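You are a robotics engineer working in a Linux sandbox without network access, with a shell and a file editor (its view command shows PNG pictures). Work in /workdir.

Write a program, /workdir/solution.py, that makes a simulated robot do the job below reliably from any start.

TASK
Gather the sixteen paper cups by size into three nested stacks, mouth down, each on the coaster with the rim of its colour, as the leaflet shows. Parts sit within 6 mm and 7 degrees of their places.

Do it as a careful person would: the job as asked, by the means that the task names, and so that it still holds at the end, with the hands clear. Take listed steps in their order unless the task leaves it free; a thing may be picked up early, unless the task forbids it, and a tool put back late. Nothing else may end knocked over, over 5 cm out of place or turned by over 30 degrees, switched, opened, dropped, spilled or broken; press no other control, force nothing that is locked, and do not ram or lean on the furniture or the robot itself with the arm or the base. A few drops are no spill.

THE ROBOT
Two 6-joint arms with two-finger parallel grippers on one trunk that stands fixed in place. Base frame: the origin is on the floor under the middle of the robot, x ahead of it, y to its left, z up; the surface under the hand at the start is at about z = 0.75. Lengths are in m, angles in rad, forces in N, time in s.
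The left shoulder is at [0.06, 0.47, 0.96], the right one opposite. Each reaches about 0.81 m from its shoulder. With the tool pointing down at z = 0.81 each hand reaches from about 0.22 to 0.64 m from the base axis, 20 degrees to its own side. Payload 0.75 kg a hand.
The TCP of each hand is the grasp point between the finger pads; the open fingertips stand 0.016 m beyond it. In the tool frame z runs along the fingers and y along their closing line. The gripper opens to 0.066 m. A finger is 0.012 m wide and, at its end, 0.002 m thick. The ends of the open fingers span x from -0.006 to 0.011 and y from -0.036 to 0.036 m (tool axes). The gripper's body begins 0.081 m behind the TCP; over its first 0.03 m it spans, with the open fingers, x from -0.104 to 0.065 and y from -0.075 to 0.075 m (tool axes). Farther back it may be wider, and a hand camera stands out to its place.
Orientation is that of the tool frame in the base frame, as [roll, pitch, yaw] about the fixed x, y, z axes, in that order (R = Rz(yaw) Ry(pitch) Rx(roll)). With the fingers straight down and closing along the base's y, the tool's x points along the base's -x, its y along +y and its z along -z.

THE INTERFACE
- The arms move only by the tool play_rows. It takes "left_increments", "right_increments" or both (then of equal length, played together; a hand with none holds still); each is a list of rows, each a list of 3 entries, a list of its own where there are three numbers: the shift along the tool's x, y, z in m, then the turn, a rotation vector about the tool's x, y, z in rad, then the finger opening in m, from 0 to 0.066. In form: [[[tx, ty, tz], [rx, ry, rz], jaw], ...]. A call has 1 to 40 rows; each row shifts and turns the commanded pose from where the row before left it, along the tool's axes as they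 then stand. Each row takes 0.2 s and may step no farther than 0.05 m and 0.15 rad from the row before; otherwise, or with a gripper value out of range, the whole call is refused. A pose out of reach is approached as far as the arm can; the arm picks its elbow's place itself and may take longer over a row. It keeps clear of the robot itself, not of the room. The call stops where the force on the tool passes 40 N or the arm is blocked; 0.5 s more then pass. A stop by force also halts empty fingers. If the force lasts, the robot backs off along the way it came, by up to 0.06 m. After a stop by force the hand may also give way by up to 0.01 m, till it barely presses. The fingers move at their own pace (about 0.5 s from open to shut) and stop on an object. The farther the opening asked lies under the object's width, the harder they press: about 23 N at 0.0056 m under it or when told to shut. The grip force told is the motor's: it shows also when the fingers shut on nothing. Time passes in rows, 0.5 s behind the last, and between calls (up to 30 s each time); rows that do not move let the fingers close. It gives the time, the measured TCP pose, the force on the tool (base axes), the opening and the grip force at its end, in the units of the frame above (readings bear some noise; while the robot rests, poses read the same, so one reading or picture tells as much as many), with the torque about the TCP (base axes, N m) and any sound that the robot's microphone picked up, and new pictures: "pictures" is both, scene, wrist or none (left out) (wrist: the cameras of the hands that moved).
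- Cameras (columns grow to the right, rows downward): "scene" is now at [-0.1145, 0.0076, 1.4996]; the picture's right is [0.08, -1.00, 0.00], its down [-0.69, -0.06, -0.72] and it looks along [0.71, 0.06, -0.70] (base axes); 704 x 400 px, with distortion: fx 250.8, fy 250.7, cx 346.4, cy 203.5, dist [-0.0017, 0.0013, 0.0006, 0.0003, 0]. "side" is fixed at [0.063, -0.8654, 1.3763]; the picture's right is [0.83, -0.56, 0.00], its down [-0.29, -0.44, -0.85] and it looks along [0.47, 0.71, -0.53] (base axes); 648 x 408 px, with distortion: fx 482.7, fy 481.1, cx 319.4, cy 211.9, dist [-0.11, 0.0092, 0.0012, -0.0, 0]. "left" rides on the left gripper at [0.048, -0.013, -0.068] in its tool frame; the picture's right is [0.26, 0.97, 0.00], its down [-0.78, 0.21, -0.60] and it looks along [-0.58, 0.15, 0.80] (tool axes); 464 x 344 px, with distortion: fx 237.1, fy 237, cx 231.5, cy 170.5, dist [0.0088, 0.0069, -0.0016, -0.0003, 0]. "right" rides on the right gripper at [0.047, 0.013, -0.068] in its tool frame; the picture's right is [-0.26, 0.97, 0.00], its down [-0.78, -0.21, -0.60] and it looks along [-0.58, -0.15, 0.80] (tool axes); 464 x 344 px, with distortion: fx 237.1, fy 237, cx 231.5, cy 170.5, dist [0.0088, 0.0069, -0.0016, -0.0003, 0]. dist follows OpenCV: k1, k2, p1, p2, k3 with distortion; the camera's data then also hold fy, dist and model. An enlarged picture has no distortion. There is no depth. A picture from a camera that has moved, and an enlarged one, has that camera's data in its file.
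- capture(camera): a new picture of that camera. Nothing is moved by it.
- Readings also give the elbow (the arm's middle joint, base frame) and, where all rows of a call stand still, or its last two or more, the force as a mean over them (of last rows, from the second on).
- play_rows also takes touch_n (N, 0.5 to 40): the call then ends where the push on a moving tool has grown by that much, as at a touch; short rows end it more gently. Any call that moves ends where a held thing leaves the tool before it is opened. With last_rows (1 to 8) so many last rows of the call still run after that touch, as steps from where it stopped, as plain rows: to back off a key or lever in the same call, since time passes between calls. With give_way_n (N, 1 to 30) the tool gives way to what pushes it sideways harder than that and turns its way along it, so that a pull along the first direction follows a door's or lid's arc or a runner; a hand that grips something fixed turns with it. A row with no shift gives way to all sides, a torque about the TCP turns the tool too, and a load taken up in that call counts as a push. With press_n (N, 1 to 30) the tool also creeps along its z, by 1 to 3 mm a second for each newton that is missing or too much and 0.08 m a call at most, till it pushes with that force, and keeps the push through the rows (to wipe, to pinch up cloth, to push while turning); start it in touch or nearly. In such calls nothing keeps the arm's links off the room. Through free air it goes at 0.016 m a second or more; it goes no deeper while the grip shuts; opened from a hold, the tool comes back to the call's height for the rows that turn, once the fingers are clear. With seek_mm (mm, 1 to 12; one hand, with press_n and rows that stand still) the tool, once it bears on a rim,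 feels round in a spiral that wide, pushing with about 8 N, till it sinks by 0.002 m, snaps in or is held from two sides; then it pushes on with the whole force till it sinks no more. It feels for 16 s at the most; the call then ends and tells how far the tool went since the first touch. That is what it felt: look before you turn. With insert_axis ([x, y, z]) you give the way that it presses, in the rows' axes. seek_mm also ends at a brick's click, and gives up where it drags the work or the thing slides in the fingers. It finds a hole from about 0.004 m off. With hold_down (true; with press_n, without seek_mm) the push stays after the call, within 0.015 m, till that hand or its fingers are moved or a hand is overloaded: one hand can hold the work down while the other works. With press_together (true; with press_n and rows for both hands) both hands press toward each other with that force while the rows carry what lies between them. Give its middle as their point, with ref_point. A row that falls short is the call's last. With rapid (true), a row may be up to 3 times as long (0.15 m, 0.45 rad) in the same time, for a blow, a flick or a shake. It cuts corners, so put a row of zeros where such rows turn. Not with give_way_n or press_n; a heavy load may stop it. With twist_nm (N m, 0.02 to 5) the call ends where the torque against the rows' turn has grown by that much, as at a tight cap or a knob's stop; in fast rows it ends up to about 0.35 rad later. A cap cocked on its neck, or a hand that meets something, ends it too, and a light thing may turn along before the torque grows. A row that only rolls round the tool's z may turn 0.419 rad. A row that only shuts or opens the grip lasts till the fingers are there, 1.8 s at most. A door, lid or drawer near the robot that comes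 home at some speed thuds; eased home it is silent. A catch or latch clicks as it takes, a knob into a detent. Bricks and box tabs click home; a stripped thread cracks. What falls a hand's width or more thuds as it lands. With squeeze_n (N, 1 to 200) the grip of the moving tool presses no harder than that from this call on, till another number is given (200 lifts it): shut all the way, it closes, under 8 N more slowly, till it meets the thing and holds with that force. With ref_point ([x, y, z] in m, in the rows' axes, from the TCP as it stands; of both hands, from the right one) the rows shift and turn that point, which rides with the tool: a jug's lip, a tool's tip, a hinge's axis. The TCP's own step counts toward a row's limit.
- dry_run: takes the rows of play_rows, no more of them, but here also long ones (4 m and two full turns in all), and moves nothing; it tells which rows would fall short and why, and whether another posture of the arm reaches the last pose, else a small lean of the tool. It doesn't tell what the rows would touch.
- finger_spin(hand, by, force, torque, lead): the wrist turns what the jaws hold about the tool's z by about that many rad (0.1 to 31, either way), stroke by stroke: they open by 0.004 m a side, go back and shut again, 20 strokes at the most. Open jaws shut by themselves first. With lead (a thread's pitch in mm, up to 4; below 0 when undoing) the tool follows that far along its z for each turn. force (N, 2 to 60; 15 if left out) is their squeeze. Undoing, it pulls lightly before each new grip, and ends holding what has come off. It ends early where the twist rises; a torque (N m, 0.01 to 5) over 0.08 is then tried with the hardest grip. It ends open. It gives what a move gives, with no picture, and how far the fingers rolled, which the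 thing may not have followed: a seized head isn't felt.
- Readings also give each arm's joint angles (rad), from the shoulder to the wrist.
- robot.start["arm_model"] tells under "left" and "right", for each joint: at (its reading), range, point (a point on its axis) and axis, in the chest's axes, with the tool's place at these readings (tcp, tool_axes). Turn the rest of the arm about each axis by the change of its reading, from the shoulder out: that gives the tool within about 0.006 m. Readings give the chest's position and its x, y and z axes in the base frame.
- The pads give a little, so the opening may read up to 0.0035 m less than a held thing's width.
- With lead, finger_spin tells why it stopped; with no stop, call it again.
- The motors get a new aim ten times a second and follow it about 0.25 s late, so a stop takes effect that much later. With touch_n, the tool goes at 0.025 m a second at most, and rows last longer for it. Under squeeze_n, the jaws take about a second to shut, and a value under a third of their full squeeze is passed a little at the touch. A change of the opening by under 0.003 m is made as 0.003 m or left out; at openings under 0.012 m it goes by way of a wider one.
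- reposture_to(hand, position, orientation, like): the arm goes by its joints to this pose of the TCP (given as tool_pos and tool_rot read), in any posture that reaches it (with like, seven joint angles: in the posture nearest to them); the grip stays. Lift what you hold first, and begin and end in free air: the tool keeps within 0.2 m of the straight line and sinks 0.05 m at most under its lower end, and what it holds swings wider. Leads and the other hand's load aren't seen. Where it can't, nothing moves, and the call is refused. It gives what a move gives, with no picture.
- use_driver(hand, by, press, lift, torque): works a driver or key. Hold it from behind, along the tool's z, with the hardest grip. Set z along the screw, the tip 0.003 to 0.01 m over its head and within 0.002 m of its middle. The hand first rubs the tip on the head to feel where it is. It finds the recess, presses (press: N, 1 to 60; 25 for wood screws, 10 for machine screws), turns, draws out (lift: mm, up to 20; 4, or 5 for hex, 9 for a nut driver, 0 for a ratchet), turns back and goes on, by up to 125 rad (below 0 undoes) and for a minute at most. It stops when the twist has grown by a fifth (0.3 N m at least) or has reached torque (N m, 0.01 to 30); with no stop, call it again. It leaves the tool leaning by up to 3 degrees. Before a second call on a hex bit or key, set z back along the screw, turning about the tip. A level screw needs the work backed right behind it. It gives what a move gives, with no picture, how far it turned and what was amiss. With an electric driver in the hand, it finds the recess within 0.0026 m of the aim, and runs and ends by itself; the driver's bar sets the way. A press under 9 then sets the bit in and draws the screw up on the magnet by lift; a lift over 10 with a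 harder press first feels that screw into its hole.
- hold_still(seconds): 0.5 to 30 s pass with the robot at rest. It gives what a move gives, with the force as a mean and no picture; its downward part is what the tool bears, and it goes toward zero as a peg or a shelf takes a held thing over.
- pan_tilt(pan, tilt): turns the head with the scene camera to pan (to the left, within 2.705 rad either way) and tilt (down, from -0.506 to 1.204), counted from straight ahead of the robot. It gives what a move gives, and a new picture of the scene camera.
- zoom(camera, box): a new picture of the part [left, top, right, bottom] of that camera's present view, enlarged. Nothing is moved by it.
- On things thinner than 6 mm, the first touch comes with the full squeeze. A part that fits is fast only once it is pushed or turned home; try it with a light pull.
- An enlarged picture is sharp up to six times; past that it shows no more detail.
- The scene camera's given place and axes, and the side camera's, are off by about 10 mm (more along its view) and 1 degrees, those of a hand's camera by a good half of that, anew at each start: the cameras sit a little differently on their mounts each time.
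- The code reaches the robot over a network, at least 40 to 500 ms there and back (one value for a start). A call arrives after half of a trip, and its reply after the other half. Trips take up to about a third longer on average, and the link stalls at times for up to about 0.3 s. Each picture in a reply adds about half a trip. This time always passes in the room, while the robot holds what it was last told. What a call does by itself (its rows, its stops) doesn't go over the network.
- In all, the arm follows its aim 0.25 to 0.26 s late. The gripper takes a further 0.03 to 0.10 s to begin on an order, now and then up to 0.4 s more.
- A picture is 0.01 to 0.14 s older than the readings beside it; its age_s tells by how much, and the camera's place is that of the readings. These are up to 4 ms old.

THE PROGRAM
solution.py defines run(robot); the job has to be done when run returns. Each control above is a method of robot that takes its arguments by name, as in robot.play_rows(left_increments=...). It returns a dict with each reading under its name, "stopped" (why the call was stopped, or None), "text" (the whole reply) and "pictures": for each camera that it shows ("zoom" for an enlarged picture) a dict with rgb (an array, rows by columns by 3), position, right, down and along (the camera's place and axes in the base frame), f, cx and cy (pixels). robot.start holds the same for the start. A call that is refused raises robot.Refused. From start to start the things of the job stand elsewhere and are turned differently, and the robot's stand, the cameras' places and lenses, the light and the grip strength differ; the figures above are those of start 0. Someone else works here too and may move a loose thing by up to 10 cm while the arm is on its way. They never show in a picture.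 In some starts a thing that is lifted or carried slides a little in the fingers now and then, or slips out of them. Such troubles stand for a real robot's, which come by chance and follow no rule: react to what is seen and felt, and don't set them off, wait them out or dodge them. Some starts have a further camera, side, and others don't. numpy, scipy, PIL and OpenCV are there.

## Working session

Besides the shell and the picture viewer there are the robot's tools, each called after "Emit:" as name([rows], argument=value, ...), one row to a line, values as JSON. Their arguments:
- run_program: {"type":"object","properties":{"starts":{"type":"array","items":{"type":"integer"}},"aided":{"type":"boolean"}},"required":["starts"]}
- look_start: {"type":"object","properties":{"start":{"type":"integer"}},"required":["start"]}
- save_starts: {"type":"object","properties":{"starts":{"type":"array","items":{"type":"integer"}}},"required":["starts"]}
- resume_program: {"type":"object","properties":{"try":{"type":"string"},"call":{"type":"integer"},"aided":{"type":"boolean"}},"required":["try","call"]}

Start 0 reads:
time: 0.0
left_tool_pos: [0.334, 0.1173, 1.0067]
left_tool_rot: [3.131, -0.007, 3.14]
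left_contact_force: [0.4, 0.1, -0.4]
left_torque: [-0.01, 0.02, 0.01]
left_gripper_width: 0.0661
left_gripper_force: 0.0
left_joint angles: [0.911, 0.316, 0.0, 1.321, 0.0, 1.517, 0.909]
left_elbow: [0.152, 0.352, 1.2271]
right_tool_pos: [0.323, -0.1452, 1.0292]
right_tool_rot: [-3.131, -0.007, -3.14]
right_contact_force: [-0.2, -0.1, 1.0]
right_torque: [0.0, -0.01, 0.02]
right_gripper_width: 0.0661
right_gripper_force: 0.1
right_joint angles: [0.89, 0.209, 0.0, 1.401, 0.0, 1.543, 0.888]
right_elbow: [0.136, -0.3759, 1.2411]
chest position: [-0.0001, -0.0, 0.9601]
chest axes: [[1.0, 0.0, 0.0], [0.0, 1.0, 0.0], [0.0, 0.0, 1.0]]
head pan, tilt: [0.082, 0.771]
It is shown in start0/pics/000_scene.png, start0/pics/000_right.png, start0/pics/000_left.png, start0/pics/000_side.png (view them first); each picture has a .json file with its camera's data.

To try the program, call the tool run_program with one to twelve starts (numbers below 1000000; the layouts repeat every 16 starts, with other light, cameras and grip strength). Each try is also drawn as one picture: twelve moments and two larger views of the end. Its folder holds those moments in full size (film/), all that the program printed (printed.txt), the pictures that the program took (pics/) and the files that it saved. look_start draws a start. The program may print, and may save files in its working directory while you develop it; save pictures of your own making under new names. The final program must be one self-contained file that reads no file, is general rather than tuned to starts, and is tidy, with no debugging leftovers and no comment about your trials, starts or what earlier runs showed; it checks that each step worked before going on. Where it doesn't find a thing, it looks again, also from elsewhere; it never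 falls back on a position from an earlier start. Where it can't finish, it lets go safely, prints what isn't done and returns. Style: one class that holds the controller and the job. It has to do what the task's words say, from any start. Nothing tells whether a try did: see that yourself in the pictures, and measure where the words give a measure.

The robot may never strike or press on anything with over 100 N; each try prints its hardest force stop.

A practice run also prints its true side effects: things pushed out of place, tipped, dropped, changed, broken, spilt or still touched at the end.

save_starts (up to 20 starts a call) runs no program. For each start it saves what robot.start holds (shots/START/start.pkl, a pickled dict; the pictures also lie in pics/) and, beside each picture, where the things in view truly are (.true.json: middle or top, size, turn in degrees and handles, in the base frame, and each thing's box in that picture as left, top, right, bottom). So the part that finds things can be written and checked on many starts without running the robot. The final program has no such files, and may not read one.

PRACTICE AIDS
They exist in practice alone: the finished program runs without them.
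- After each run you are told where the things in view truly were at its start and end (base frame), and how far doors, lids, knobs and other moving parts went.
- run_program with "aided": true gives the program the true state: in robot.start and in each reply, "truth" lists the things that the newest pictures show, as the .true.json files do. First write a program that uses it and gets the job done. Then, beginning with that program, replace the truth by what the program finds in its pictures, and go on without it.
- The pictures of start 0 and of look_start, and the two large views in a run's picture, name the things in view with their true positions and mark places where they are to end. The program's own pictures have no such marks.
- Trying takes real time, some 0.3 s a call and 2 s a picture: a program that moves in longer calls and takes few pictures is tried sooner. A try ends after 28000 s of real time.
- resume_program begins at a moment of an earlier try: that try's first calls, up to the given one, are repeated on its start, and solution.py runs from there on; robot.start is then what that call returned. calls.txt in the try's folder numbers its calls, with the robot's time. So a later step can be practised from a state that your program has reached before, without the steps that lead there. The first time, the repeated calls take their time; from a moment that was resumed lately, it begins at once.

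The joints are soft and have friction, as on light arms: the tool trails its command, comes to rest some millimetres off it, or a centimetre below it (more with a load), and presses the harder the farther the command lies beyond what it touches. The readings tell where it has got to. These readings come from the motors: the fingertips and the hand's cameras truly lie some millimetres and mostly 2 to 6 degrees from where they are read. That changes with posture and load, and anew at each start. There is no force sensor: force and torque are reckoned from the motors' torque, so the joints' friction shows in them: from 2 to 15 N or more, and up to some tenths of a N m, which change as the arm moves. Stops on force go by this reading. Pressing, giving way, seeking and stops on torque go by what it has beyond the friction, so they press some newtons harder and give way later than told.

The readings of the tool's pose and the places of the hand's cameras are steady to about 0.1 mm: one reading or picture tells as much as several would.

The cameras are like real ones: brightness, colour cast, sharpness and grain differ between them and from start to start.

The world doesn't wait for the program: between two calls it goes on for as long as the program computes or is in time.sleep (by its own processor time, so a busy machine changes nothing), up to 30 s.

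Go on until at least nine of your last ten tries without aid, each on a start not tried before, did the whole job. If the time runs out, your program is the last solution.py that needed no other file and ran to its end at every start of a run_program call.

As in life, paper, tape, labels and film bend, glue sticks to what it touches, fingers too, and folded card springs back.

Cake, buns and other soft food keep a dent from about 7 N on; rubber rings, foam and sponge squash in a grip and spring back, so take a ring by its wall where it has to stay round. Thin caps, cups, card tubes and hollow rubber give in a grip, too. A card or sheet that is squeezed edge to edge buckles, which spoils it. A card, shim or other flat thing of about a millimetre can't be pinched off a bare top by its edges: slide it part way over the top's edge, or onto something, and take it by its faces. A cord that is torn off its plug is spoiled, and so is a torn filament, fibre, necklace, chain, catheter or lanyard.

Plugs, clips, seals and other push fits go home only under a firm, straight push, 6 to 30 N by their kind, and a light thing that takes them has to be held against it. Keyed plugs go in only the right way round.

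```bash
cd /workdir; ls -laR . | head -50; for f in start0/pics/*.json; do echo $f; cat $f; echo; done; nproc; free -g; python3 -V; pip list 2>/dev/null
```

```text
.:
total 16
drwxr-xr-x  4 agent agent 4096 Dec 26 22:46 .
drwxr-xr-x 22 root  root  4096 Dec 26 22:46 ..
drwxr-xr-x  2 agent agent 4096 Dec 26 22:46 pics
drwxr-xr-x  3 agent agent 4096 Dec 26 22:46 start0

./pics:
total 8
drwxr-xr-x 2 agent agent 4096 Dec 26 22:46 .
drwxr-xr-x 4 agent agent 4096 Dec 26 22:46 ..

./start0:
total 12
drwxr-xr-x 3 agent agent 4096 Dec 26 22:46 .
drwxr-xr-x 4 agent agent 4096 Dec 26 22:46 ..
drwxr-xr-x 2 agent agent 4096 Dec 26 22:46 pics

./start0/pics:
total 1112
drwxr-xr-x 2 agent agent   4096 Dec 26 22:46 .
drwxr-xr-x 3 agent agent   4096 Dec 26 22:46 ..
-rw-r--r-- 1 agent agent    276 Jan  1  1970 000_left.json
-rw-r--r-- 1 agent agent 225000 Jan  1  1970 000_left.png
-rw-r--r-- 1 agent agent    280 Jan  1  1970 000_right.json
-rw-r--r-- 1 agent agent 214091 Jan  1  1970 000_right.png
-rw-r--r-- 1 agent agent    277 Jan  1  1970 000_scene.json
-rw-r--r-- 1 agent agent 322034 Jan  1  1970 000_scene.png
-rw-r--r-- 1 agent agent    269 Jan  1  1970 000_side.json
-rw-r--r-- 1 agent agent 344589 Jan  1  1970 000_side.png
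start0/pics/000_left.json
{"position": [0.2864, 0.1034, 1.0755], "right": [-0.255, 0.9668, 0.0138], "down": [0.7798, 0.1973, 0.5941], "along": [0.5718, 0.1622, -0.8042], "f": 237.1, "cx": 231.5, "cy": 170.5, "fy": 237.0, "dist": [0.0088, 0.0069, -0.0016, -0.0003, 0], "model": "radial", "age_s": 0.039}
start0/pics/000_right.json
{"position": [0.2762, -0.1317, 1.0974], "right": [0.2538, 0.9672, -0.0108], "down": [0.7803, -0.1982, 0.5931], "along": [0.5715, -0.1589, -0.8051], "f": 237.1, "cx": 231.5, "cy": 170.5, "fy": 237.0, "dist": [0.0088, 0.0069, -0.0016, -0.0003, 0], "model": "radial", "age_s": 0.024}
start0/pics/000_scene.json
{"position": [-0.1145, 0.0076, 1.4996], "right": [0.0824, -0.9966, 0.0], "down": [-0.6946, -0.0574, -0.7171], "along": [0.7147, 0.0591, -0.6969], "f": 250.8, "cx": 346.4, "cy": 203.5, "fy": 250.7, "dist": [-0.0017, 0.0013, 0.0006, 0.0003, 0], "model": "radial", "age_s": 0.047}
start0/pics/000_side.json
{"position": [0.063, -0.8654, 1.3763], "right": [0.8306, -0.5569, 0.0], "down": [-0.2933, -0.4375, -0.85], "along": [0.4734, 0.706, -0.5267], "f": 482.7, "cx": 319.4, "cy": 211.9, "fy": 481.1, "dist": [-0.11, 0.0092, 0.0012, -0.0, 0], "model": "radial", "age_s": 0.031}
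2
               total        used        free      shared  buff/cache   available
Mem:               3           0           3           0           0           3
Swap:              0           0           0
Python 3.13.15
```

View /workdir/start0/pics/000_scene.png

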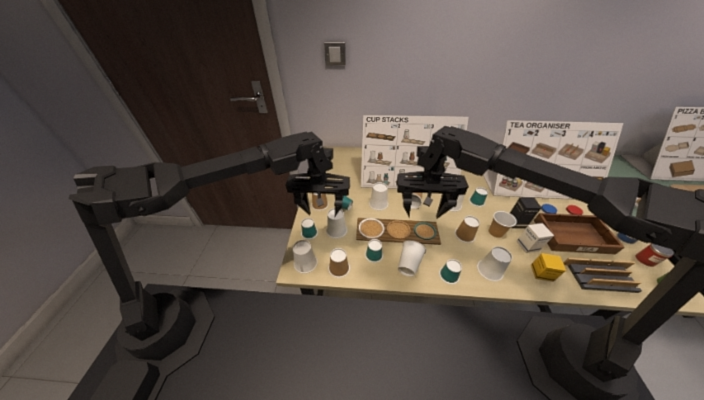

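View /workdir/start0/pics/000_right.png

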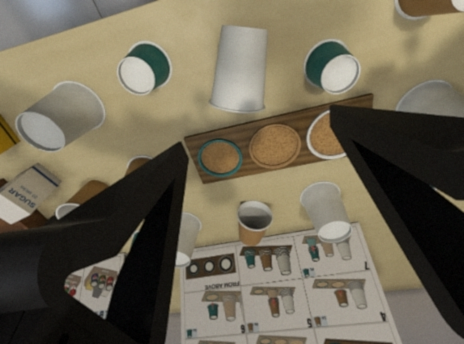

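View /workdir/start0/pics/000_left.png

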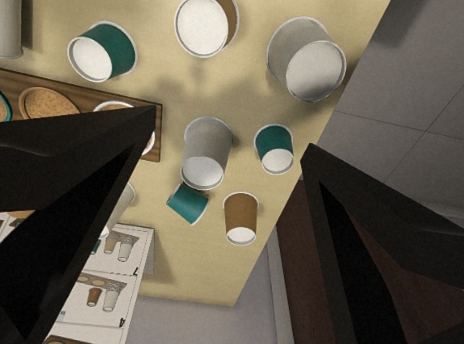

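View /workdir/start0/pics/000_side.png

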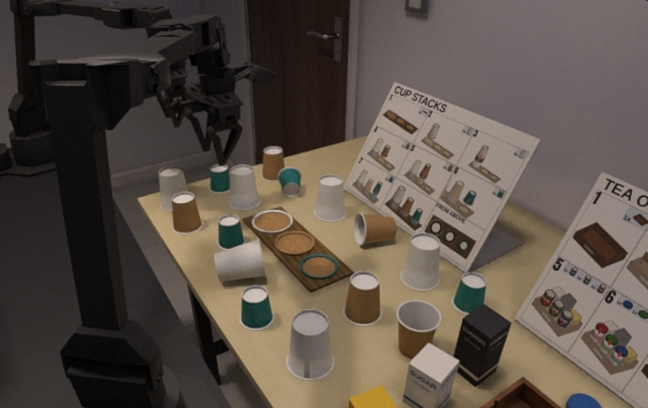

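Emit:
look_start(start=0)

```text
time: 0.0
left_tool_pos: [0.334, 0.1173, 1.0067]
left_tool_rot: [3.131, -0.007, 3.14]
left_contact_force: [0.4, 0.1, -0.4]
left_torque: [-0.01, 0.02, 0.01]
left_gripper_width: 0.0661
left_gripper_force: 0.0
left_joint angles: [0.911, 0.316, 0.0, 1.321, 0.0, 1.517, 0.909]
left_elbow: [0.152, 0.352, 1.2271]
right_tool_pos: [0.323, -0.1452, 1.0292]
right_tool_rot: [-3.131, -0.007, -3.14]
right_contact_force: [-0.2, -0.1, 1.0]
right_torque: [0.0, -0.01, 0.02]
right_gripper_width: 0.0661
right_gripper_force: 0.1
right_joint angles: [0.89, 0.209, 0.0, 1.401, 0.0, 1.543, 0.888]
right_elbow: [0.136, -0.3759, 1.2411]
chest position: [-0.0001, -0.0, 0.9601]
chest axes: [[1.0, 0.0, 0.0], [0.0, 1.0, 0.0], [0.0, 0.0, 1.0]]
head pan, tilt: [0.082, 0.771]
pictures: runs/001_start0/pics/000_scene.png, runs/001_start0/pics/000_right.png, runs/001_start0/pics/000_left.png, runs/001_start0/pics/000_side.png
```

Emit:
save_starts(starts=[0,1,2,3,4,5,6,7,8,9,10,11,12,13,14,15])

```text
shots/0: start.pkl, 
shots/1: start.pkl, 
shots/2: start.pkl, 
shots/3: start.pkl, 
shots/4: start.pkl, 
shots/5: start.pkl, 
shots/6: start.pkl, 
shots/7: start.pkl, 
shots/8: start.pkl, 
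shots/9: start.pkl, 
shots/10: start.pkl, 
shots/11: start.pkl, 
shots/12: start.pkl, 
shots/13: start.pkl, 
shots/14: start.pkl, 
shots/15: start.pkl, 
```

```bash
cd /workdir; find runs shots/0 shots/1 -type f | head -50; python3 -c "
import json
d=json.load(open('shots/0/pics/000_scene.true.json'))
print(type(d))
for t in (d if isinstance(d,list) else d.items()): print(t)
"; python3 -c "
import pickle
d=pickle.load(open('shots/0/start.pkl','rb'))
for k,v in d.items():
    if k!='pictures': print(k,':',v)
for k,v in d['pictures'].items(): print(k,{a:(b if a!='rgb' else b.shape) for a,b in v.items()})
"; python3 -c "import numpy, scipy, cv2, PIL; print(numpy.__version__, scipy.__version__, cv2.__version__, PIL.__version__)"; which gcc g++ cc clang; python3 -c "import mujoco"; python3 -c "import torch"; python3 -c "import matplotlib"
```

```text
runs/001_start0/pics/000_scene.png
runs/001_start0/pics/000_left.json
runs/001_start0/pics/000_left.png
runs/001_start0/pics/000_scene.json
runs/001_start0/pics/000_right.png
runs/001_start0/pics/000_side.json
runs/001_start0/pics/000_right.json
runs/001_start0/pics/000_side.png
shots/0/start.pkl
shots/0/pics/000_scene.png
shots/0/pics/000_left.json
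shots/0/pics/000_left.png
shots/0/pics/000_scene.json
shots/0/pics/000_right.png
shots/0/pics/000_side.json
shots/0/pics/000_right.json
shots/0/pics/000_side.png
shots/1/start.pkl
shots/1/pics/000_scene.png
shots/1/pics/000_left.json
shots/1/pics/000_left.png
shots/1/pics/000_scene.json
shots/1/pics/000_right.png
shots/1/pics/000_side.json
shots/1/pics/000_right.json
shots/1/pics/000_side.png
stopped : None
text : time: 0.0
left_tool_pos: [0.334, 0.1173, 1.0067]
left_tool_rot: [3.131, -0.007, 3.14]
left_contact_force: [0.4, 0.1, -0.4]
left_torque: [-0.01, 0.02, 0.01]
left_gripper_width: 0.0661
left_gripper_force: 0.0
left_joint angles: [0.911, 0.316, 0.0, 1.321, 0.0, 1.517, 0.909]
left_elbow: [0.152, 0.352, 1.2271]
right_tool_pos: [0.323, -0.1452, 1.0292]
right_tool_rot: [-3.131, -0.007, -3.14]
right_contact_force: [-0.2, -0.1, 1.0]
right_torque: [0.0, -0.01, 0.02]
right_gripper_width: 0.0661
right_gripper_force: 0.1
right_joint angles: [0.89, 0.209, 0.0, 1.401, 0.0, 1.543, 0.888]
right_elbow: [0.136, -0.3759, 1.2411]
chest position: [-0.0001, -0.0, 0.9601]
chest axes: [[1.0, 0.0, 0.0], [0.0, 1.0, 0.0], [0.0, 0.0, 1.0]]
head pan, tilt: [0.082, 0.771]
time : 0.0
left_tool_pos : [0.334, 0.1173, 1.0067]
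left_tool_rot : [3.131, -0.007, 3.14]
left_contact_force : [0.4, 0.1, -0.4]
left_torque : [-0.01, 0.02, 0.01]
left_gripper_width : 0.0661
left_gripper_force : 0.0
left_joint angles : [0.911, 0.316, 0.0, 1.321, 0.0, 1.517, 0.909]
left_elbow : [0.152, 0.352, 1.2271]
right_tool_pos : [0.323, -0.1452, 1.0292]
right_tool_rot : [-3.131, -0.007, -3.14]
right_contact_force : [-0.2, -0.1, 1.0]
right_torque : [0.0, -0.01, 0.02]
right_gripper_width : 0.0661
right_gripper_force : 0.1
right_joint angles : [0.89, 0.209, 0.0, 1.401, 0.0, 1.543, 0.888]
right_elbow : [0.136, -0.3759, 1.2411]
chest position : [-0.0001, -0.0, 0.9601]
chest axes : [[1.0, 0.0, 0.0], [0.0, 1.0, 0.0], [0.0, 0.0, 1.0]]
head pan, tilt : [0.082, 0.771]
arm_model : {'left': {'at': [0.91089, 0.3166, 0.0, 1.32209, -0.00052, 1.51634, 0.90879], 'range': [[-3.05433, 3.05433], [-1.81514, 1.22173], [0.0, 0.0], [0.03491, 3.10669], [-3.05433, 3.05433], [-1.8326, 2.19911], [-3.05433, 3.05433]], 'point': [[0.06, 0.47, -0.048], [0.06, 0.47, 0.0], [0.06, 0.47, 0.0], [0.152, 0.3515, 0.2666], [0.2743, 0.1939, 0.253], [0.3355, 0.1151, 0.2462], [0.3347, 0.1162, 0.1415]], 'axis': [[0.0, 0.0, -1.0], [0.79, 0.6131, 0.0], [0.0, 0.0, 0.0], [0.79, 0.6131, 0.0], [-0.6117, 0.7882, 0.0677], [0.79, 0.6131, 0.0006], [0.0077, -0.0109, 0.9999]], 'slides': [False, False, False, False, False, False, False], 'tcp': [0.334, 0.1172, 0.0465], 'tool_axes': [[-1.0, 0.0012, 0.0069], [0.0013, 0.9999, 0.0109], [-0.0069, 0.0109, -0.9999]]}, 'right': {'at': [0.89047, 0.20961, 0.0, 1.40202, 0.0, 1.54339, 0.8882], 'range': [[-3.05433, 3.05433], [-1.81514, 1.22173], [0.0, 0.0], [0.03491, 3.10669], [-3.05433, 3.05433], [-1.8326, 2.19911], [-3.05433, 3.05433]], 'point': [[0.06, -0.47, -0.0481], [0.06, -0.47, 0.0], [0.06, -0.47, 0.0], [0.1359, -0.3762, 0.2811],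 [0.2616, -0.2209, 0.2729], [0.3244, -0.1432, 0.2688], [0.3236, -0.1443, 0.1641]], 'axis': [[0.0, 0.0, 1.0], [-0.7774, 0.629, 0.0], [0.0, 0.0, 0.0], [-0.7774, 0.629, 0.0], [0.6285, 0.7768, -0.0408], [-0.7774, 0.629, -0.0001], [-0.0083, -0.0104, -0.9999]], 'slides': [False, False, False, False, False, False, False], 'tcp': [0.3228, -0.1453, 0.0691], 'tool_axes': [[-1.0, -0.0016, 0.0076], [-0.0016, 0.9999, -0.0104], [-0.0076, -0.0104, -0.9999]]}}
scene {'position': array([-0.1145,  0.0076,  1.4996]), 'right': array([ 0.0824, -0.9966,  0.    ]), 'down': array([-0.6946, -0.0574, -0.7171]), 'along': array([ 0.7147,  0.0591, -0.6969]), 'f': 250.8, 'cx': 346.4, 'cy': 203.5, 'fy': 250.7, 'dist': array([-0.0017,  0.0013,  0.0006,  0.0003,  0.    ]), 'model': 'radial', 'age_s': 0.047, 'rgb': (400, 704, 3)}
right {'position': array([ 0.2762, -0.1317,  1.0974]), 'right': array([ 0.2538,  0.9672, -0.0108]), 'down': array([ 0.7803, -0.1982,  0.5931]), 'along': array([ 0.5715, -0.1589, -0.8051]), 'f': 237.1, 'cx': 231.5, 'cy': 170.5, 'fy': 237.0, 'dist': array([ 0.0088,  0.0069, -0.0016, -0.0003,  0.    ]), 'model': 'radial', 'age_s': 0.024, 'rgb': (344, 464, 3)}
left {'position': array([0.2864, 0.1034, 1.0755]), 'right': array([-0.255 ,  0.9668,  0.0138]), 'down': array([0.7798, 0.1973, 0.5941]), 'along': array([ 0.5718,  0.1622, -0.8042]), 'f': 237.1, 'cx': 231.5, 'cy': 170.5, 'fy': 237.0, 'dist': array([ 0.0088,  0.0069, -0.0016, -0.0003,  0.    ]), 'model': 'radial', 'age_s': 0.039, 'rgb': (344, 464, 3)}
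side {'position': array([ 0.063 , -0.8654,  1.3763]), 'right': array([ 0.8306, -0.5569,  0.    ]), 'down': array([-0.2933, -0.4375, -0.85  ]), 'along': array([ 0.4734,  0.706 , -0.5267]), 'f': 482.7, 'cx': 319.4, 'cy': 211.9, 'fy': 481.1, 'dist': array([-0.11  ,  0.0092,  0.0012, -0.    ,  0.    ]), 'model': 'radial', 'age_s': 0.031, 'rgb': (408, 648, 3)}
2.3.5 1.16.1 4.12.0 12.3.0Traceback (most recent call last):
  File "<string>", line 3, in <module>
    d=json.load(open('shots/0/pics/000_scene.true.json'))
                ~~~~^^^^^^^^^^^^^^^^^^^^^^^^^^^^^^^^^^^^
FileNotFoundError: [Errno 2] No such file or directory: 'shots/0/pics/000_scene.true.json'
which: no gcc in (/usr/local/sbin:/usr/local/bin:/usr/sbin:/usr/bin:/sbin:/bin)
which: no g++ in (/usr/local/sbin:/usr/local/bin:/usr/sbin:/usr/bin:/sbin:/bin)
which: no cc in (/usr/local/sbin:/usr/local/bin:/usr/sbin:/usr/bin:/sbin:/bin)
which: no clang in (/usr/local/sbin:/usr/local/bin:/usr/sbin:/usr/bin:/sbin:/bin)
Traceback (most recent call last):
  File "<string>", line 1, in <module>
    import torch
ModuleNotFoundError: No module named 'torch'
Traceback (most recent call last):
  File "<string>", line 1, in <module>
    import matplotlib
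ModuleNotFoundError: No module named 'matplotlib'
```

View /workdir/runs/001_start0/pics/000_scene.png

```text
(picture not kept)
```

```bash
cd /workdir; find shots -name '*true*' | head; ls shots/*/pics | head -40; python3 - <<'E'
import cv2, numpy as np
ims=[]
for s in range(16):
    im=cv2.imread(f'shots/{s}/pics/000_scene.png')
    print(s, im.shape)
    ims.append(im)
for k in range(4):
    a=[cv2.resize(i,(880,500),interpolation=cv2.INTER_CUBIC) for i in ims[4*k:4*k+4]]
    cv2.imwrite(f'pics/ov{k}.png',np.vstack([np.hstack(a[:2]),np.hstack(a[2:])]))
E
cat > solution.py <<'E'
import numpy as np, pickle
def run(robot):
    print(robot.start.keys())
    print(robot.start.get('truth'))
    print([a for a in dir(robot) if not a.startswith('_')])
    r=robot.zoom(camera='scene',box=[355,110,475,200])
    print(r['text']); print({k:(v if k!='rgb' else v.shape) for k,v in r['pictures']['zoom'].items()})
    up=[[[0,0,-0.02],[0,0,0],0.066]]*5
    l=[[[0.02,0.03,-0.01],[0,0,0],0.066]]*8
    rr=[[[0.02,-0.03,-0.01],[0,0,0],0.066]]*8
    r=robot.play_rows(left_increments=l,right_increments=rr,pictures='both')
    print(r['text']); print(r.keys()); print(r.get('truth'))
    r=robot.zoom(camera='scene',box=[355,110,475,200])
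    r=robot.zoom(camera='scene',box=[280,170,540,300])
    r=robot.zoom(camera='scene',box=[280,170,410,300])
    r=robot.zoom(camera='scene',box=[410,170,540,300])
    print(r['text'])
E
```

```text
shots/0/pics:
000_left.json
000_left.png
000_right.json
000_right.png
000_scene.json
000_scene.png
000_side.json
000_side.png

shots/1/pics:
000_left.json
000_left.png
000_right.json
000_right.png
000_scene.json
000_scene.png
000_side.json
000_side.png

shots/10/pics:
000_left.json
000_left.png
000_right.json
000_right.png
000_scene.json
000_scene.png
000_side.json
000_side.png

shots/11/pics:
000_left.json
000_left.png
000_right.json
000_right.png
000_scene.json
000_scene.png
000_side.json
000_side.png

0 (400, 704, 3)
1 (400, 704, 3)
2 (400, 704, 3)
3 (400, 704, 3)
4 (400, 704, 3)
5 (400, 704, 3)
6 (400, 704, 3)
7 (400, 704, 3)
8 (400, 704, 3)
9 (400, 704, 3)
10 (400, 704, 3)
11 (400, 704, 3)
12 (400, 704, 3)
13 (400, 704, 3)
14 (400, 704, 3)
15 (400, 704, 3)
```

Emit:
run_program(starts=[0], aided=true)

```text
start 0: the program ran to its end; ended at 3 s after 6 calls; force stops 0; side effects: none; picture: runs/003_start0/film.png
truly, at the start (base frame, m): 
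truly, at the end (base frame, m): 
dict_keys(['stopped', 'text', 'time', 'left_tool_pos', 'left_tool_rot', 'left_contact_force', 'left_torque', 'left_gripper_width', 'left_gripper_force', 'left_joint angles', 'left_elbow', 'right_tool_pos', 'right_tool_rot', 'right_contact_force', 'right_torque', 'right_gripper_width', 'right_gripper_force', 'right_joint angles', 'right_elbow', 'chest position', 'chest axes', 'head pan, tilt', 'truth', 'pictures', 'arm_model'])
[]
['Refused', 'start']
4.40 times; it has an f, cx and cy of its own
{'position': array([-0.1145,  0.0076,  1.4996]), 'right': array([ 0.0824, -0.9966,  0.    ]), 'down': array([-0.6946, -0.0574, -0.7171]), 'along': array([ 0.7147,  0.0591, -0.6969]), 'f': 1103.9, 'cx': 49.9, 'cy': 412.0, 'age_s': 0.04, 'rgb': (397, 704, 3)}
time: 2.5
left_tool_pos: [0.1769, 0.3553, 1.0901]
left_tool_rot: [3.14, -0.002, 3.14]
left_contact_force: [2.4, -3.1, 2.3]
left_torque: [-0.05, -0.05, 0.02]
left_gripper_width: 0.0661
left_gripper_force: 0.0
left_joint angles: [0.777, -0.637, 0.0, 2.03, 0.0, 1.754, 0.775]
left_elbow: [-0.033, 0.5621, 1.2372]
right_tool_pos: [0.1641, -0.3835, 1.1125]
right_tool_rot: [-3.141, 0.002, -3.14]
right_contact_force: [2.6, 2.7, 2.3]
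right_torque: [0.09, -0.13, -0.01]
right_gripper_width: 0.0661
right_gripper_force: 0.0
right_joint angles: [0.695, -0.716, 0.0, 1.993, 0.0, 1.864, 0.691]
right_elbow: [-0.0571, -0.5671, 1.2249]
left joints allow a turn about the tool's z of: [3.84, -2.269]
right joints allow a turn about the tool's z of: [2.269, -3.665]
chest position: [-0.0001, -0.0, 0.9601]
chest axes: [[1.0, 0.0, 0.0], [0.0, 1.0, 0.0], [0.0, 0.0, 1.0]]
head pan, tilt: [0.082, 0.771]
dict_keys(['stopped', 'text', 'time', 'left_tool_pos', 'left_tool_rot', 'left_contact_force', 'left_torque', 'left_gripper_width', 'left_gripper_force', 'left_joint angles', 'left_elbow', 'right_tool_pos', 'right_tool_rot', 'right_contact_force', 'right_torque', 'right_gripper_width', 'right_gripper_force', 'right_joint angles', 'right_elbow', "left joints allow a turn about the tool's z of", "right joints allow a turn about the tool's z of", 'chest position', 'chest axes', 'head pan, tilt', 'truth', 'pictures'])
[]
3.05 times; it has an f, cx and cy of its own
```

```bash
cd /workdir; find runs/003_start0 -type f; cat runs/003_start0/calls.txt
```

```text
runs/003_start0/film/01_0s.png
runs/003_start0/film/03_2s.png
runs/003_start0/film/07_2s.png
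runs/003_start0/film/11_3s.png
runs/003_start0/film/06_2s.png
runs/003_start0/film/10_3s.png
runs/003_start0/film/05_2s.png
runs/003_start0/film/02_0s.png
runs/003_start0/film/09_3s.png
runs/003_start0/film/00_0s.png
runs/003_start0/film/04_2s.png
runs/003_start0/film/08_2s.png
runs/003_start0/calls.txt
runs/003_start0/solution.py
runs/003_start0/printed.txt
runs/003_start0/pics/002_left.png
runs/003_start0/pics/004_zoom.png
runs/003_start0/pics/000_scene.png
runs/003_start0/pics/003_zoom.json
runs/003_start0/pics/005_zoom.png
runs/003_start0/pics/000_left.json
runs/003_start0/pics/000_left.png
runs/003_start0/pics/002_scene.png
runs/003_start0/pics/000_scene.json
runs/003_start0/pics/000_right.png
runs/003_start0/pics/002_left.json
runs/003_start0/pics/002_right.png
runs/003_start0/pics/002_right.json
runs/003_start0/pics/001_zoom.png
runs/003_start0/pics/001_zoom.json
runs/003_start0/pics/006_zoom.json
runs/003_start0/pics/006_zoom.png
runs/003_start0/pics/004_zoom.json
runs/003_start0/pics/002_scene.json
runs/003_start0/pics/000_side.json
runs/003_start0/pics/003_zoom.png
runs/003_start0/pics/005_zoom.json
runs/003_start0/pics/000_right.json
runs/003_start0/pics/000_side.png
runs/003_start0/film.png
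1 0.1 s zoom
2 2.5 s play_rows
3 2.6 s zoom
4 2.7 s zoom
5 2.8 s zoom
6 2.9 s zoom
```

View /workdir/runs/003_start0/film.png

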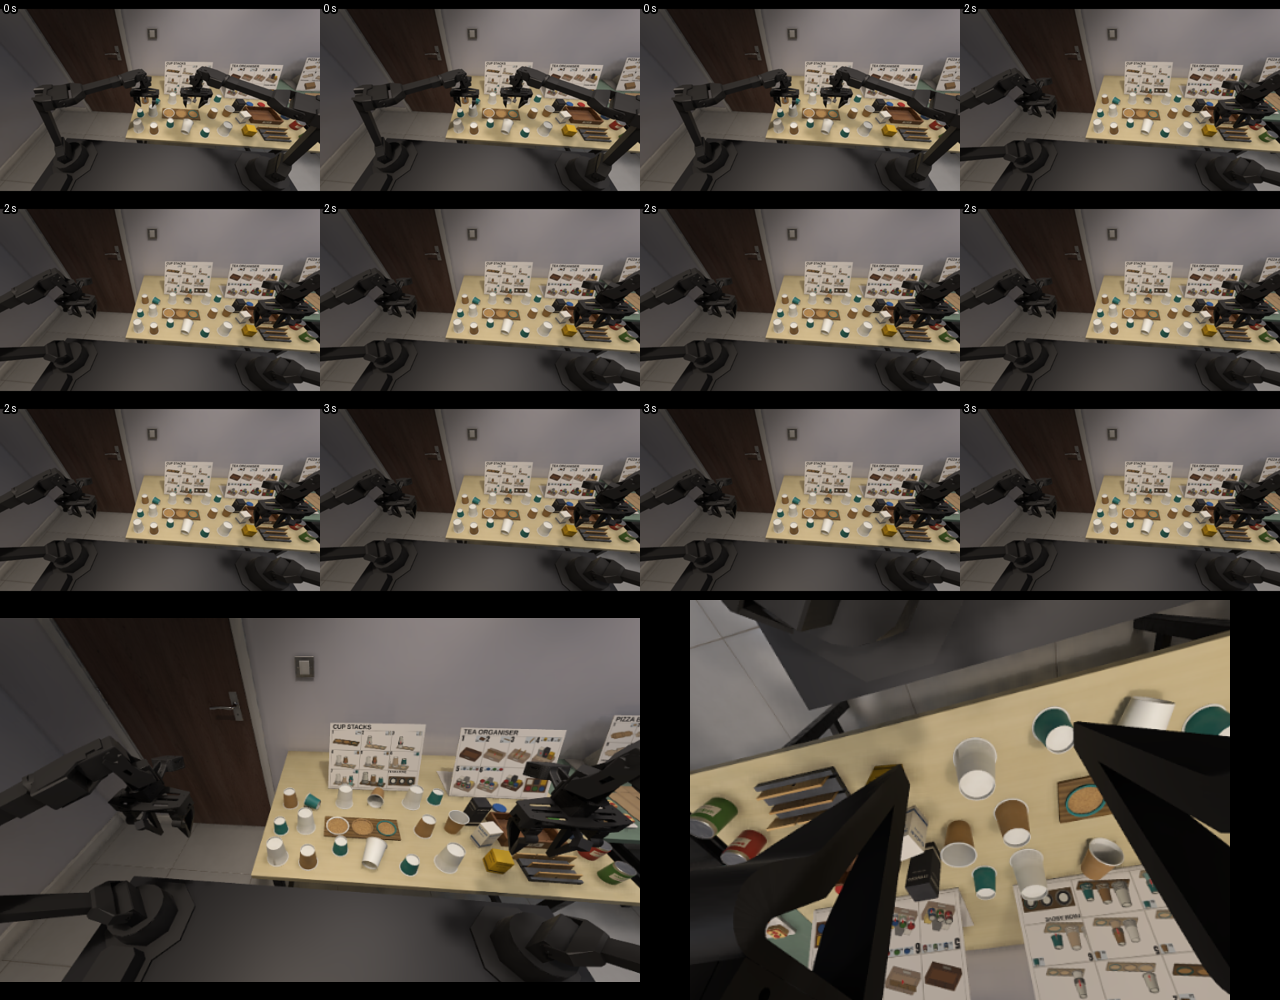

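View /workdir/pics/ov0.png

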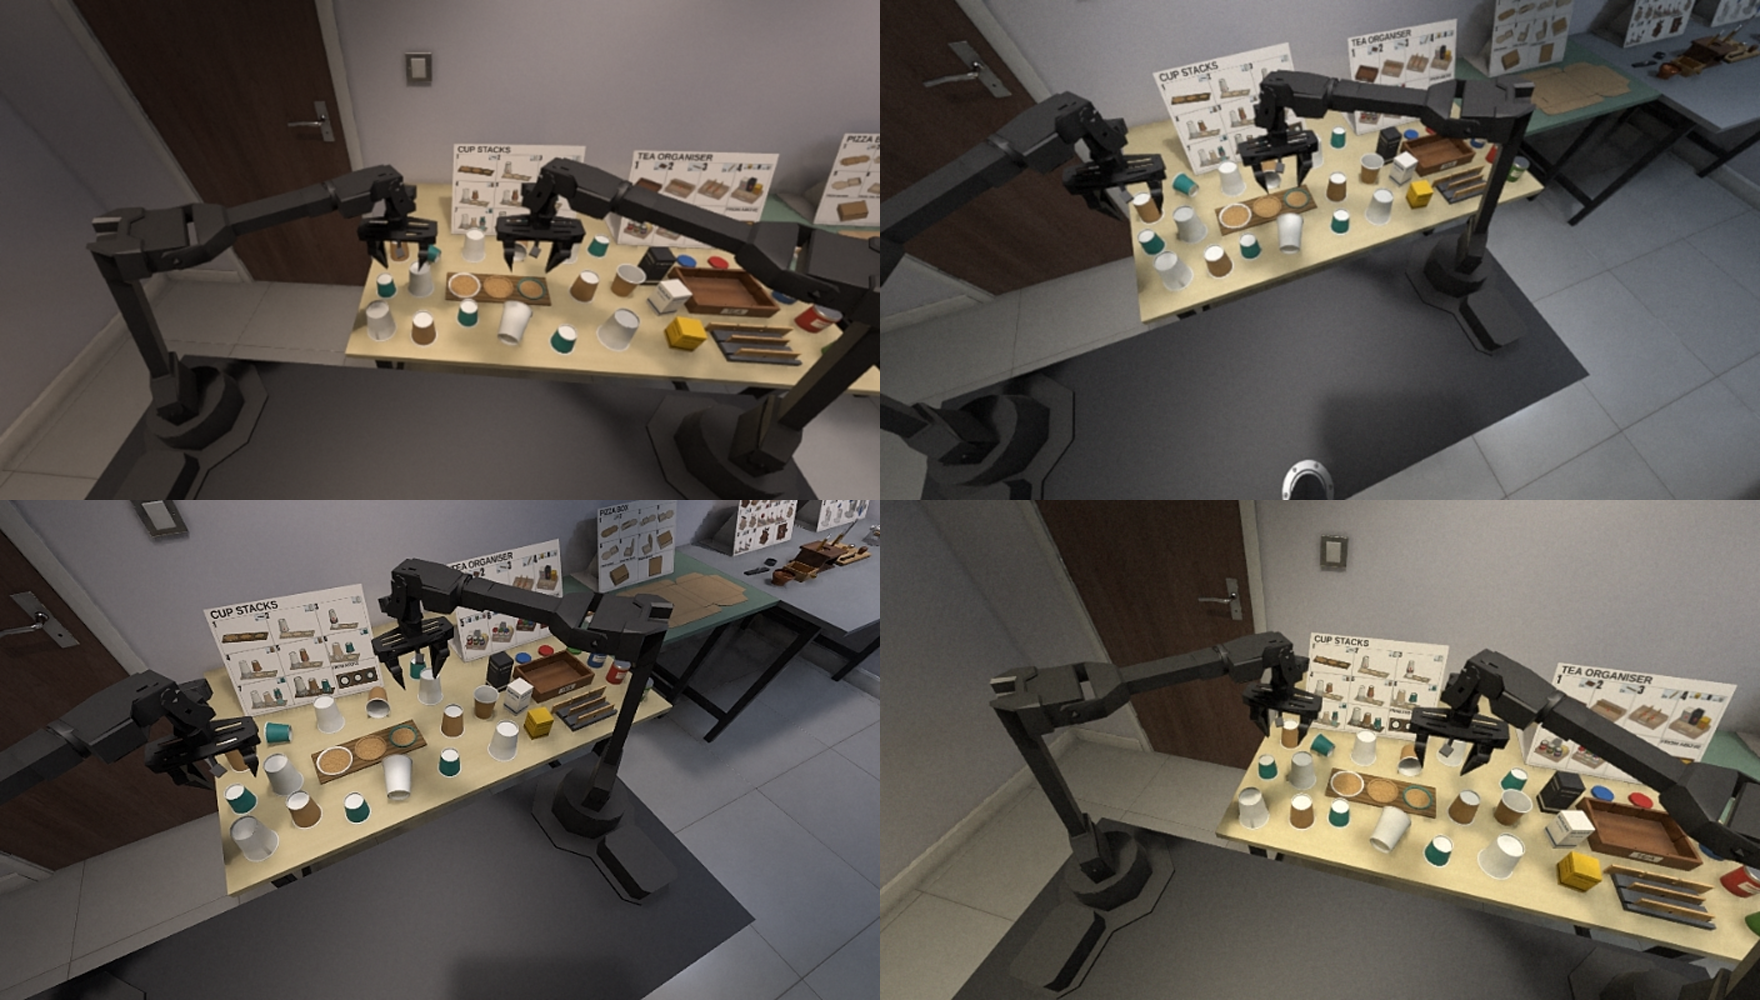

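```bash
cd /workdir; python3 - <<'E'
import cv2, numpy as np, pickle
# top-down rectified views on the table plane
tiles=[]
for s in range(16):
    d=pickle.load(open(f'shots/{s}/start.pkl','rb'))
    c=d['pictures']['scene']
    print(s, list(d['pictures']), c['position'], round(c['f']), d['head pan, tilt'], d['left_tool_pos'], d['right_tool_pos'], d['chest position'], d['arm_model']['left']['point'][1], c['dist'][:2])
    xs=np.linspace(0.85,0.1,300); ys=np.linspace(0.55,-0.55,440)
    X,Y=np.meshgrid(xs,ys,indexing='ij')
    P=np.stack([X,Y,np.full_like(X,0.75)],-1)-c['position']
    z=P@c['along']; u=P@c['right']/z; v=P@c['down']/z
    r2=u*u+v*v; k=1+c['dist'][0]*r2+c['dist'][1]*r2*r2
    t=cv2.remap(c['rgb'][...,::-1].copy(),(u*k*c['f']+c['cx']).astype('f4'),(v*k*c['fy']+c['cy']).astype('f4'),cv2.INTER_CUBIC)
    cv2.putText(t,str(s),(5,20),0,0.7,(0,0,255),2)
    tiles.append(t)
cv2.imwrite('pics/top.png',np.vstack([np.hstack(tiles[4*i:4*i+4]) for i in range(4)]))
E
```

```text
0 ['scene', 'right', 'left', 'side'] [-0.1145  0.0076  1.4996] 251 [0.082, 0.771] [0.334, 0.1173, 1.0067] [0.323, -0.1452, 1.0292] [-0.0001, -0.0, 0.9601] [0.06, 0.47, 0.0] [-0.0017  0.0013]
1 ['scene', 'right', 'left', 'side'] [-0.1358 -0.0275  1.4786] 247 [-0.37, 1.019] [0.3267, 0.1363, 1.0332] [0.3255, -0.1402, 1.0074] [-0.0, 0.0001, 0.96] [0.06, 0.47, 0.0] [-0.0017  0.0013]
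2 ['scene', 'right', 'left', 'side'] [-0.1328 -0.0353  1.4848] 279 [-0.443, 0.941] [0.3228, 0.1455, 1.0127] [0.3845, -0.2381, 1.0412] [-0.0001, 0.0001, 0.9601] [0.06, 0.47, 0.0] [-0.0017  0.0013]
3 ['scene', 'right', 'left', 'side'] [-0.119   0.0224  1.4964] 266 [0.25, 0.806] [0.3623, 0.2087, 1.0244] [0.3355, -0.1137, 1.0519] [-0.0001, -0.0, 0.9599] [0.06, 0.47, 0.0] [-0.0017  0.0013]
4 ['scene', 'right', 'left', 'side'] [-0.1318 -0.0233  1.481 ] 294 [-0.298, 0.988] [0.3123, 0.1678, 1.0698] [0.2729, -0.0975, 1.0689] [-0.0, 0.0001, 0.9601] [0.06, 0.47, 0.0] [-0.0017  0.0013]
5 ['scene', 'right', 'left', 'side'] [-0.1192 -0.0039  1.492 ] 264 [-0.044, 0.855] [0.3215, 0.1488, 1.0438] [0.3223, -0.148, 1.0497] [0.0001, -0.0002, 0.9599] [0.06, 0.47, 0.0] [-0.0017  0.0013]
6 ['scene', 'right', 'left', 'side'] [-0.1239  0.0044  1.4861] 268 [0.052, 0.925] [0.3598, 0.3196, 1.0619] [0.3527, -0.0323, 1.0105] [0.0001, 0.0, 0.9599] [0.06, 0.47, 0.0] [-0.0017  0.0013]
7 ['scene', 'right', 'left', 'side'] [-0.1167 -0.0169  1.4982] 255 [-0.185, 0.787] [0.3284, 0.1334, 0.9891] [0.3788, -0.1773, 1.0007] [-0.0001, -0.0, 0.9601] [0.06, 0.47, 0.0] [-0.0017  0.0013]
8 ['scene', 'right', 'left', 'side'] [-0.1318 -0.0124  1.4785] 250 [-0.164, 1.021] [0.3802, 0.1741, 0.9961] [0.328, -0.1335, 1.0398] [-0.0001, -0.0001, 0.9601] [0.06, 0.47, 0.0] [-0.0017  0.0013]
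9 ['scene', 'right', 'left', 'side'] [-0.1393 -0.0289  1.4759] 258 [-0.405, 1.056] [0.2685, 0.1103, 1.0675] [0.4001, -0.2527, 1.0252] [-0.0001, -0.0001, 0.9599] [0.06, 0.47, 0.0] [-0.0017  0.0013]
10 ['scene', 'right', 'left', 'side'] [-0.1304 -0.0254  1.4832] 282 [-0.319, 0.96] [0.3388, 0.1036, 1.0141] [0.3546, -0.222, 1.0587] [-0.0002, -0.0001, 0.9599] [0.06, 0.47, 0.0] [-0.0017  0.0013]
11 ['scene', 'right', 'left', 'side'] [-0.123  -0.0047  1.4872] 263 [-0.056, 0.911] [0.4405, 0.3539, 1.0346] [0.2874, -0.0368, 1.0394] [0.0, 0.0001, 0.9598] [0.06, 0.47, 0.0] [-0.0017  0.0013]
12 ['scene', 'right', 'left', 'side'] [-0.1209  0.0037  1.4898] 285 [0.044, 0.881] [0.3507, 0.2281, 1.0249] [0.3314, -0.1247, 1.0368] [0.0001, -0.0, 0.96] [0.06, 0.47, 0.0] [-0.0017  0.0013]
13 ['scene', 'right', 'left', 'side'] [-0.117  -0.0199  1.4987] 252 [-0.218, 0.782] [0.3171, 0.1582, 1.0719] [0.2756, -0.0906, 1.0602] [0.0002, -0.0, 0.96] [0.06, 0.47, 0.0] [-0.0017  0.0013]
14 ['scene', 'right', 'left', 'side'] [-1.2230e-01 -1.0000e-04  1.4879e+00] 292 [0.0, 0.904] [0.3294, 0.1297, 1.0432] [0.3623, -0.2098, 1.0572] [-0.0001, 0.0002, 0.9601] [0.06, 0.47, 0.0] [-0.0017  0.0013]
15 ['scene', 'right', 'left', 'side'] [-0.1217 -0.0106  1.4895] 283 [-0.124, 0.885] [0.3281, 0.1338, 1.0511] [0.3687, -0.1965, 1.0102] [-0.0, 0.0001, 0.96] [0.06, 0.47, 0.0] [-0.0017  0.0013]
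```

View /workdir/pics/top.png

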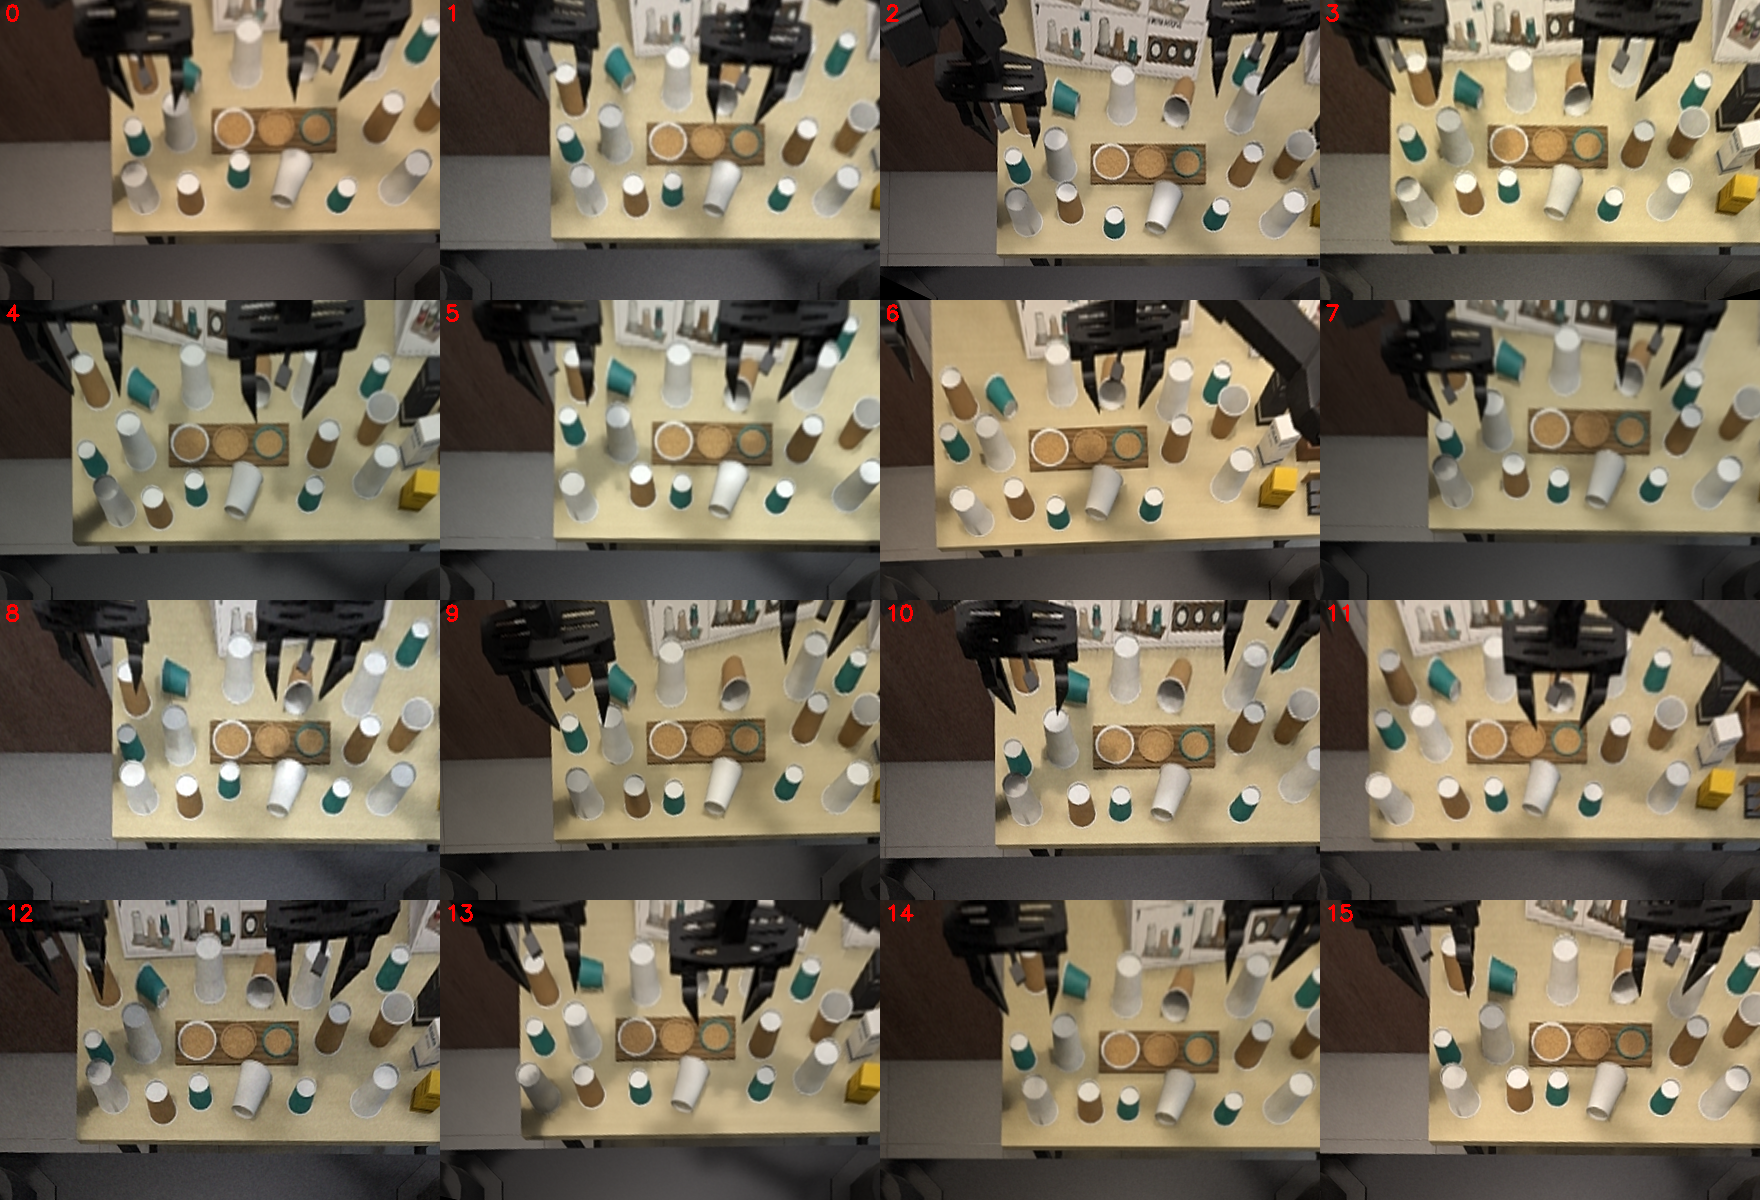

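View /workdir/runs/003_start0/pics/003_zoom.png

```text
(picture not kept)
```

View /workdir/runs/003_start0/pics/004_zoom.png

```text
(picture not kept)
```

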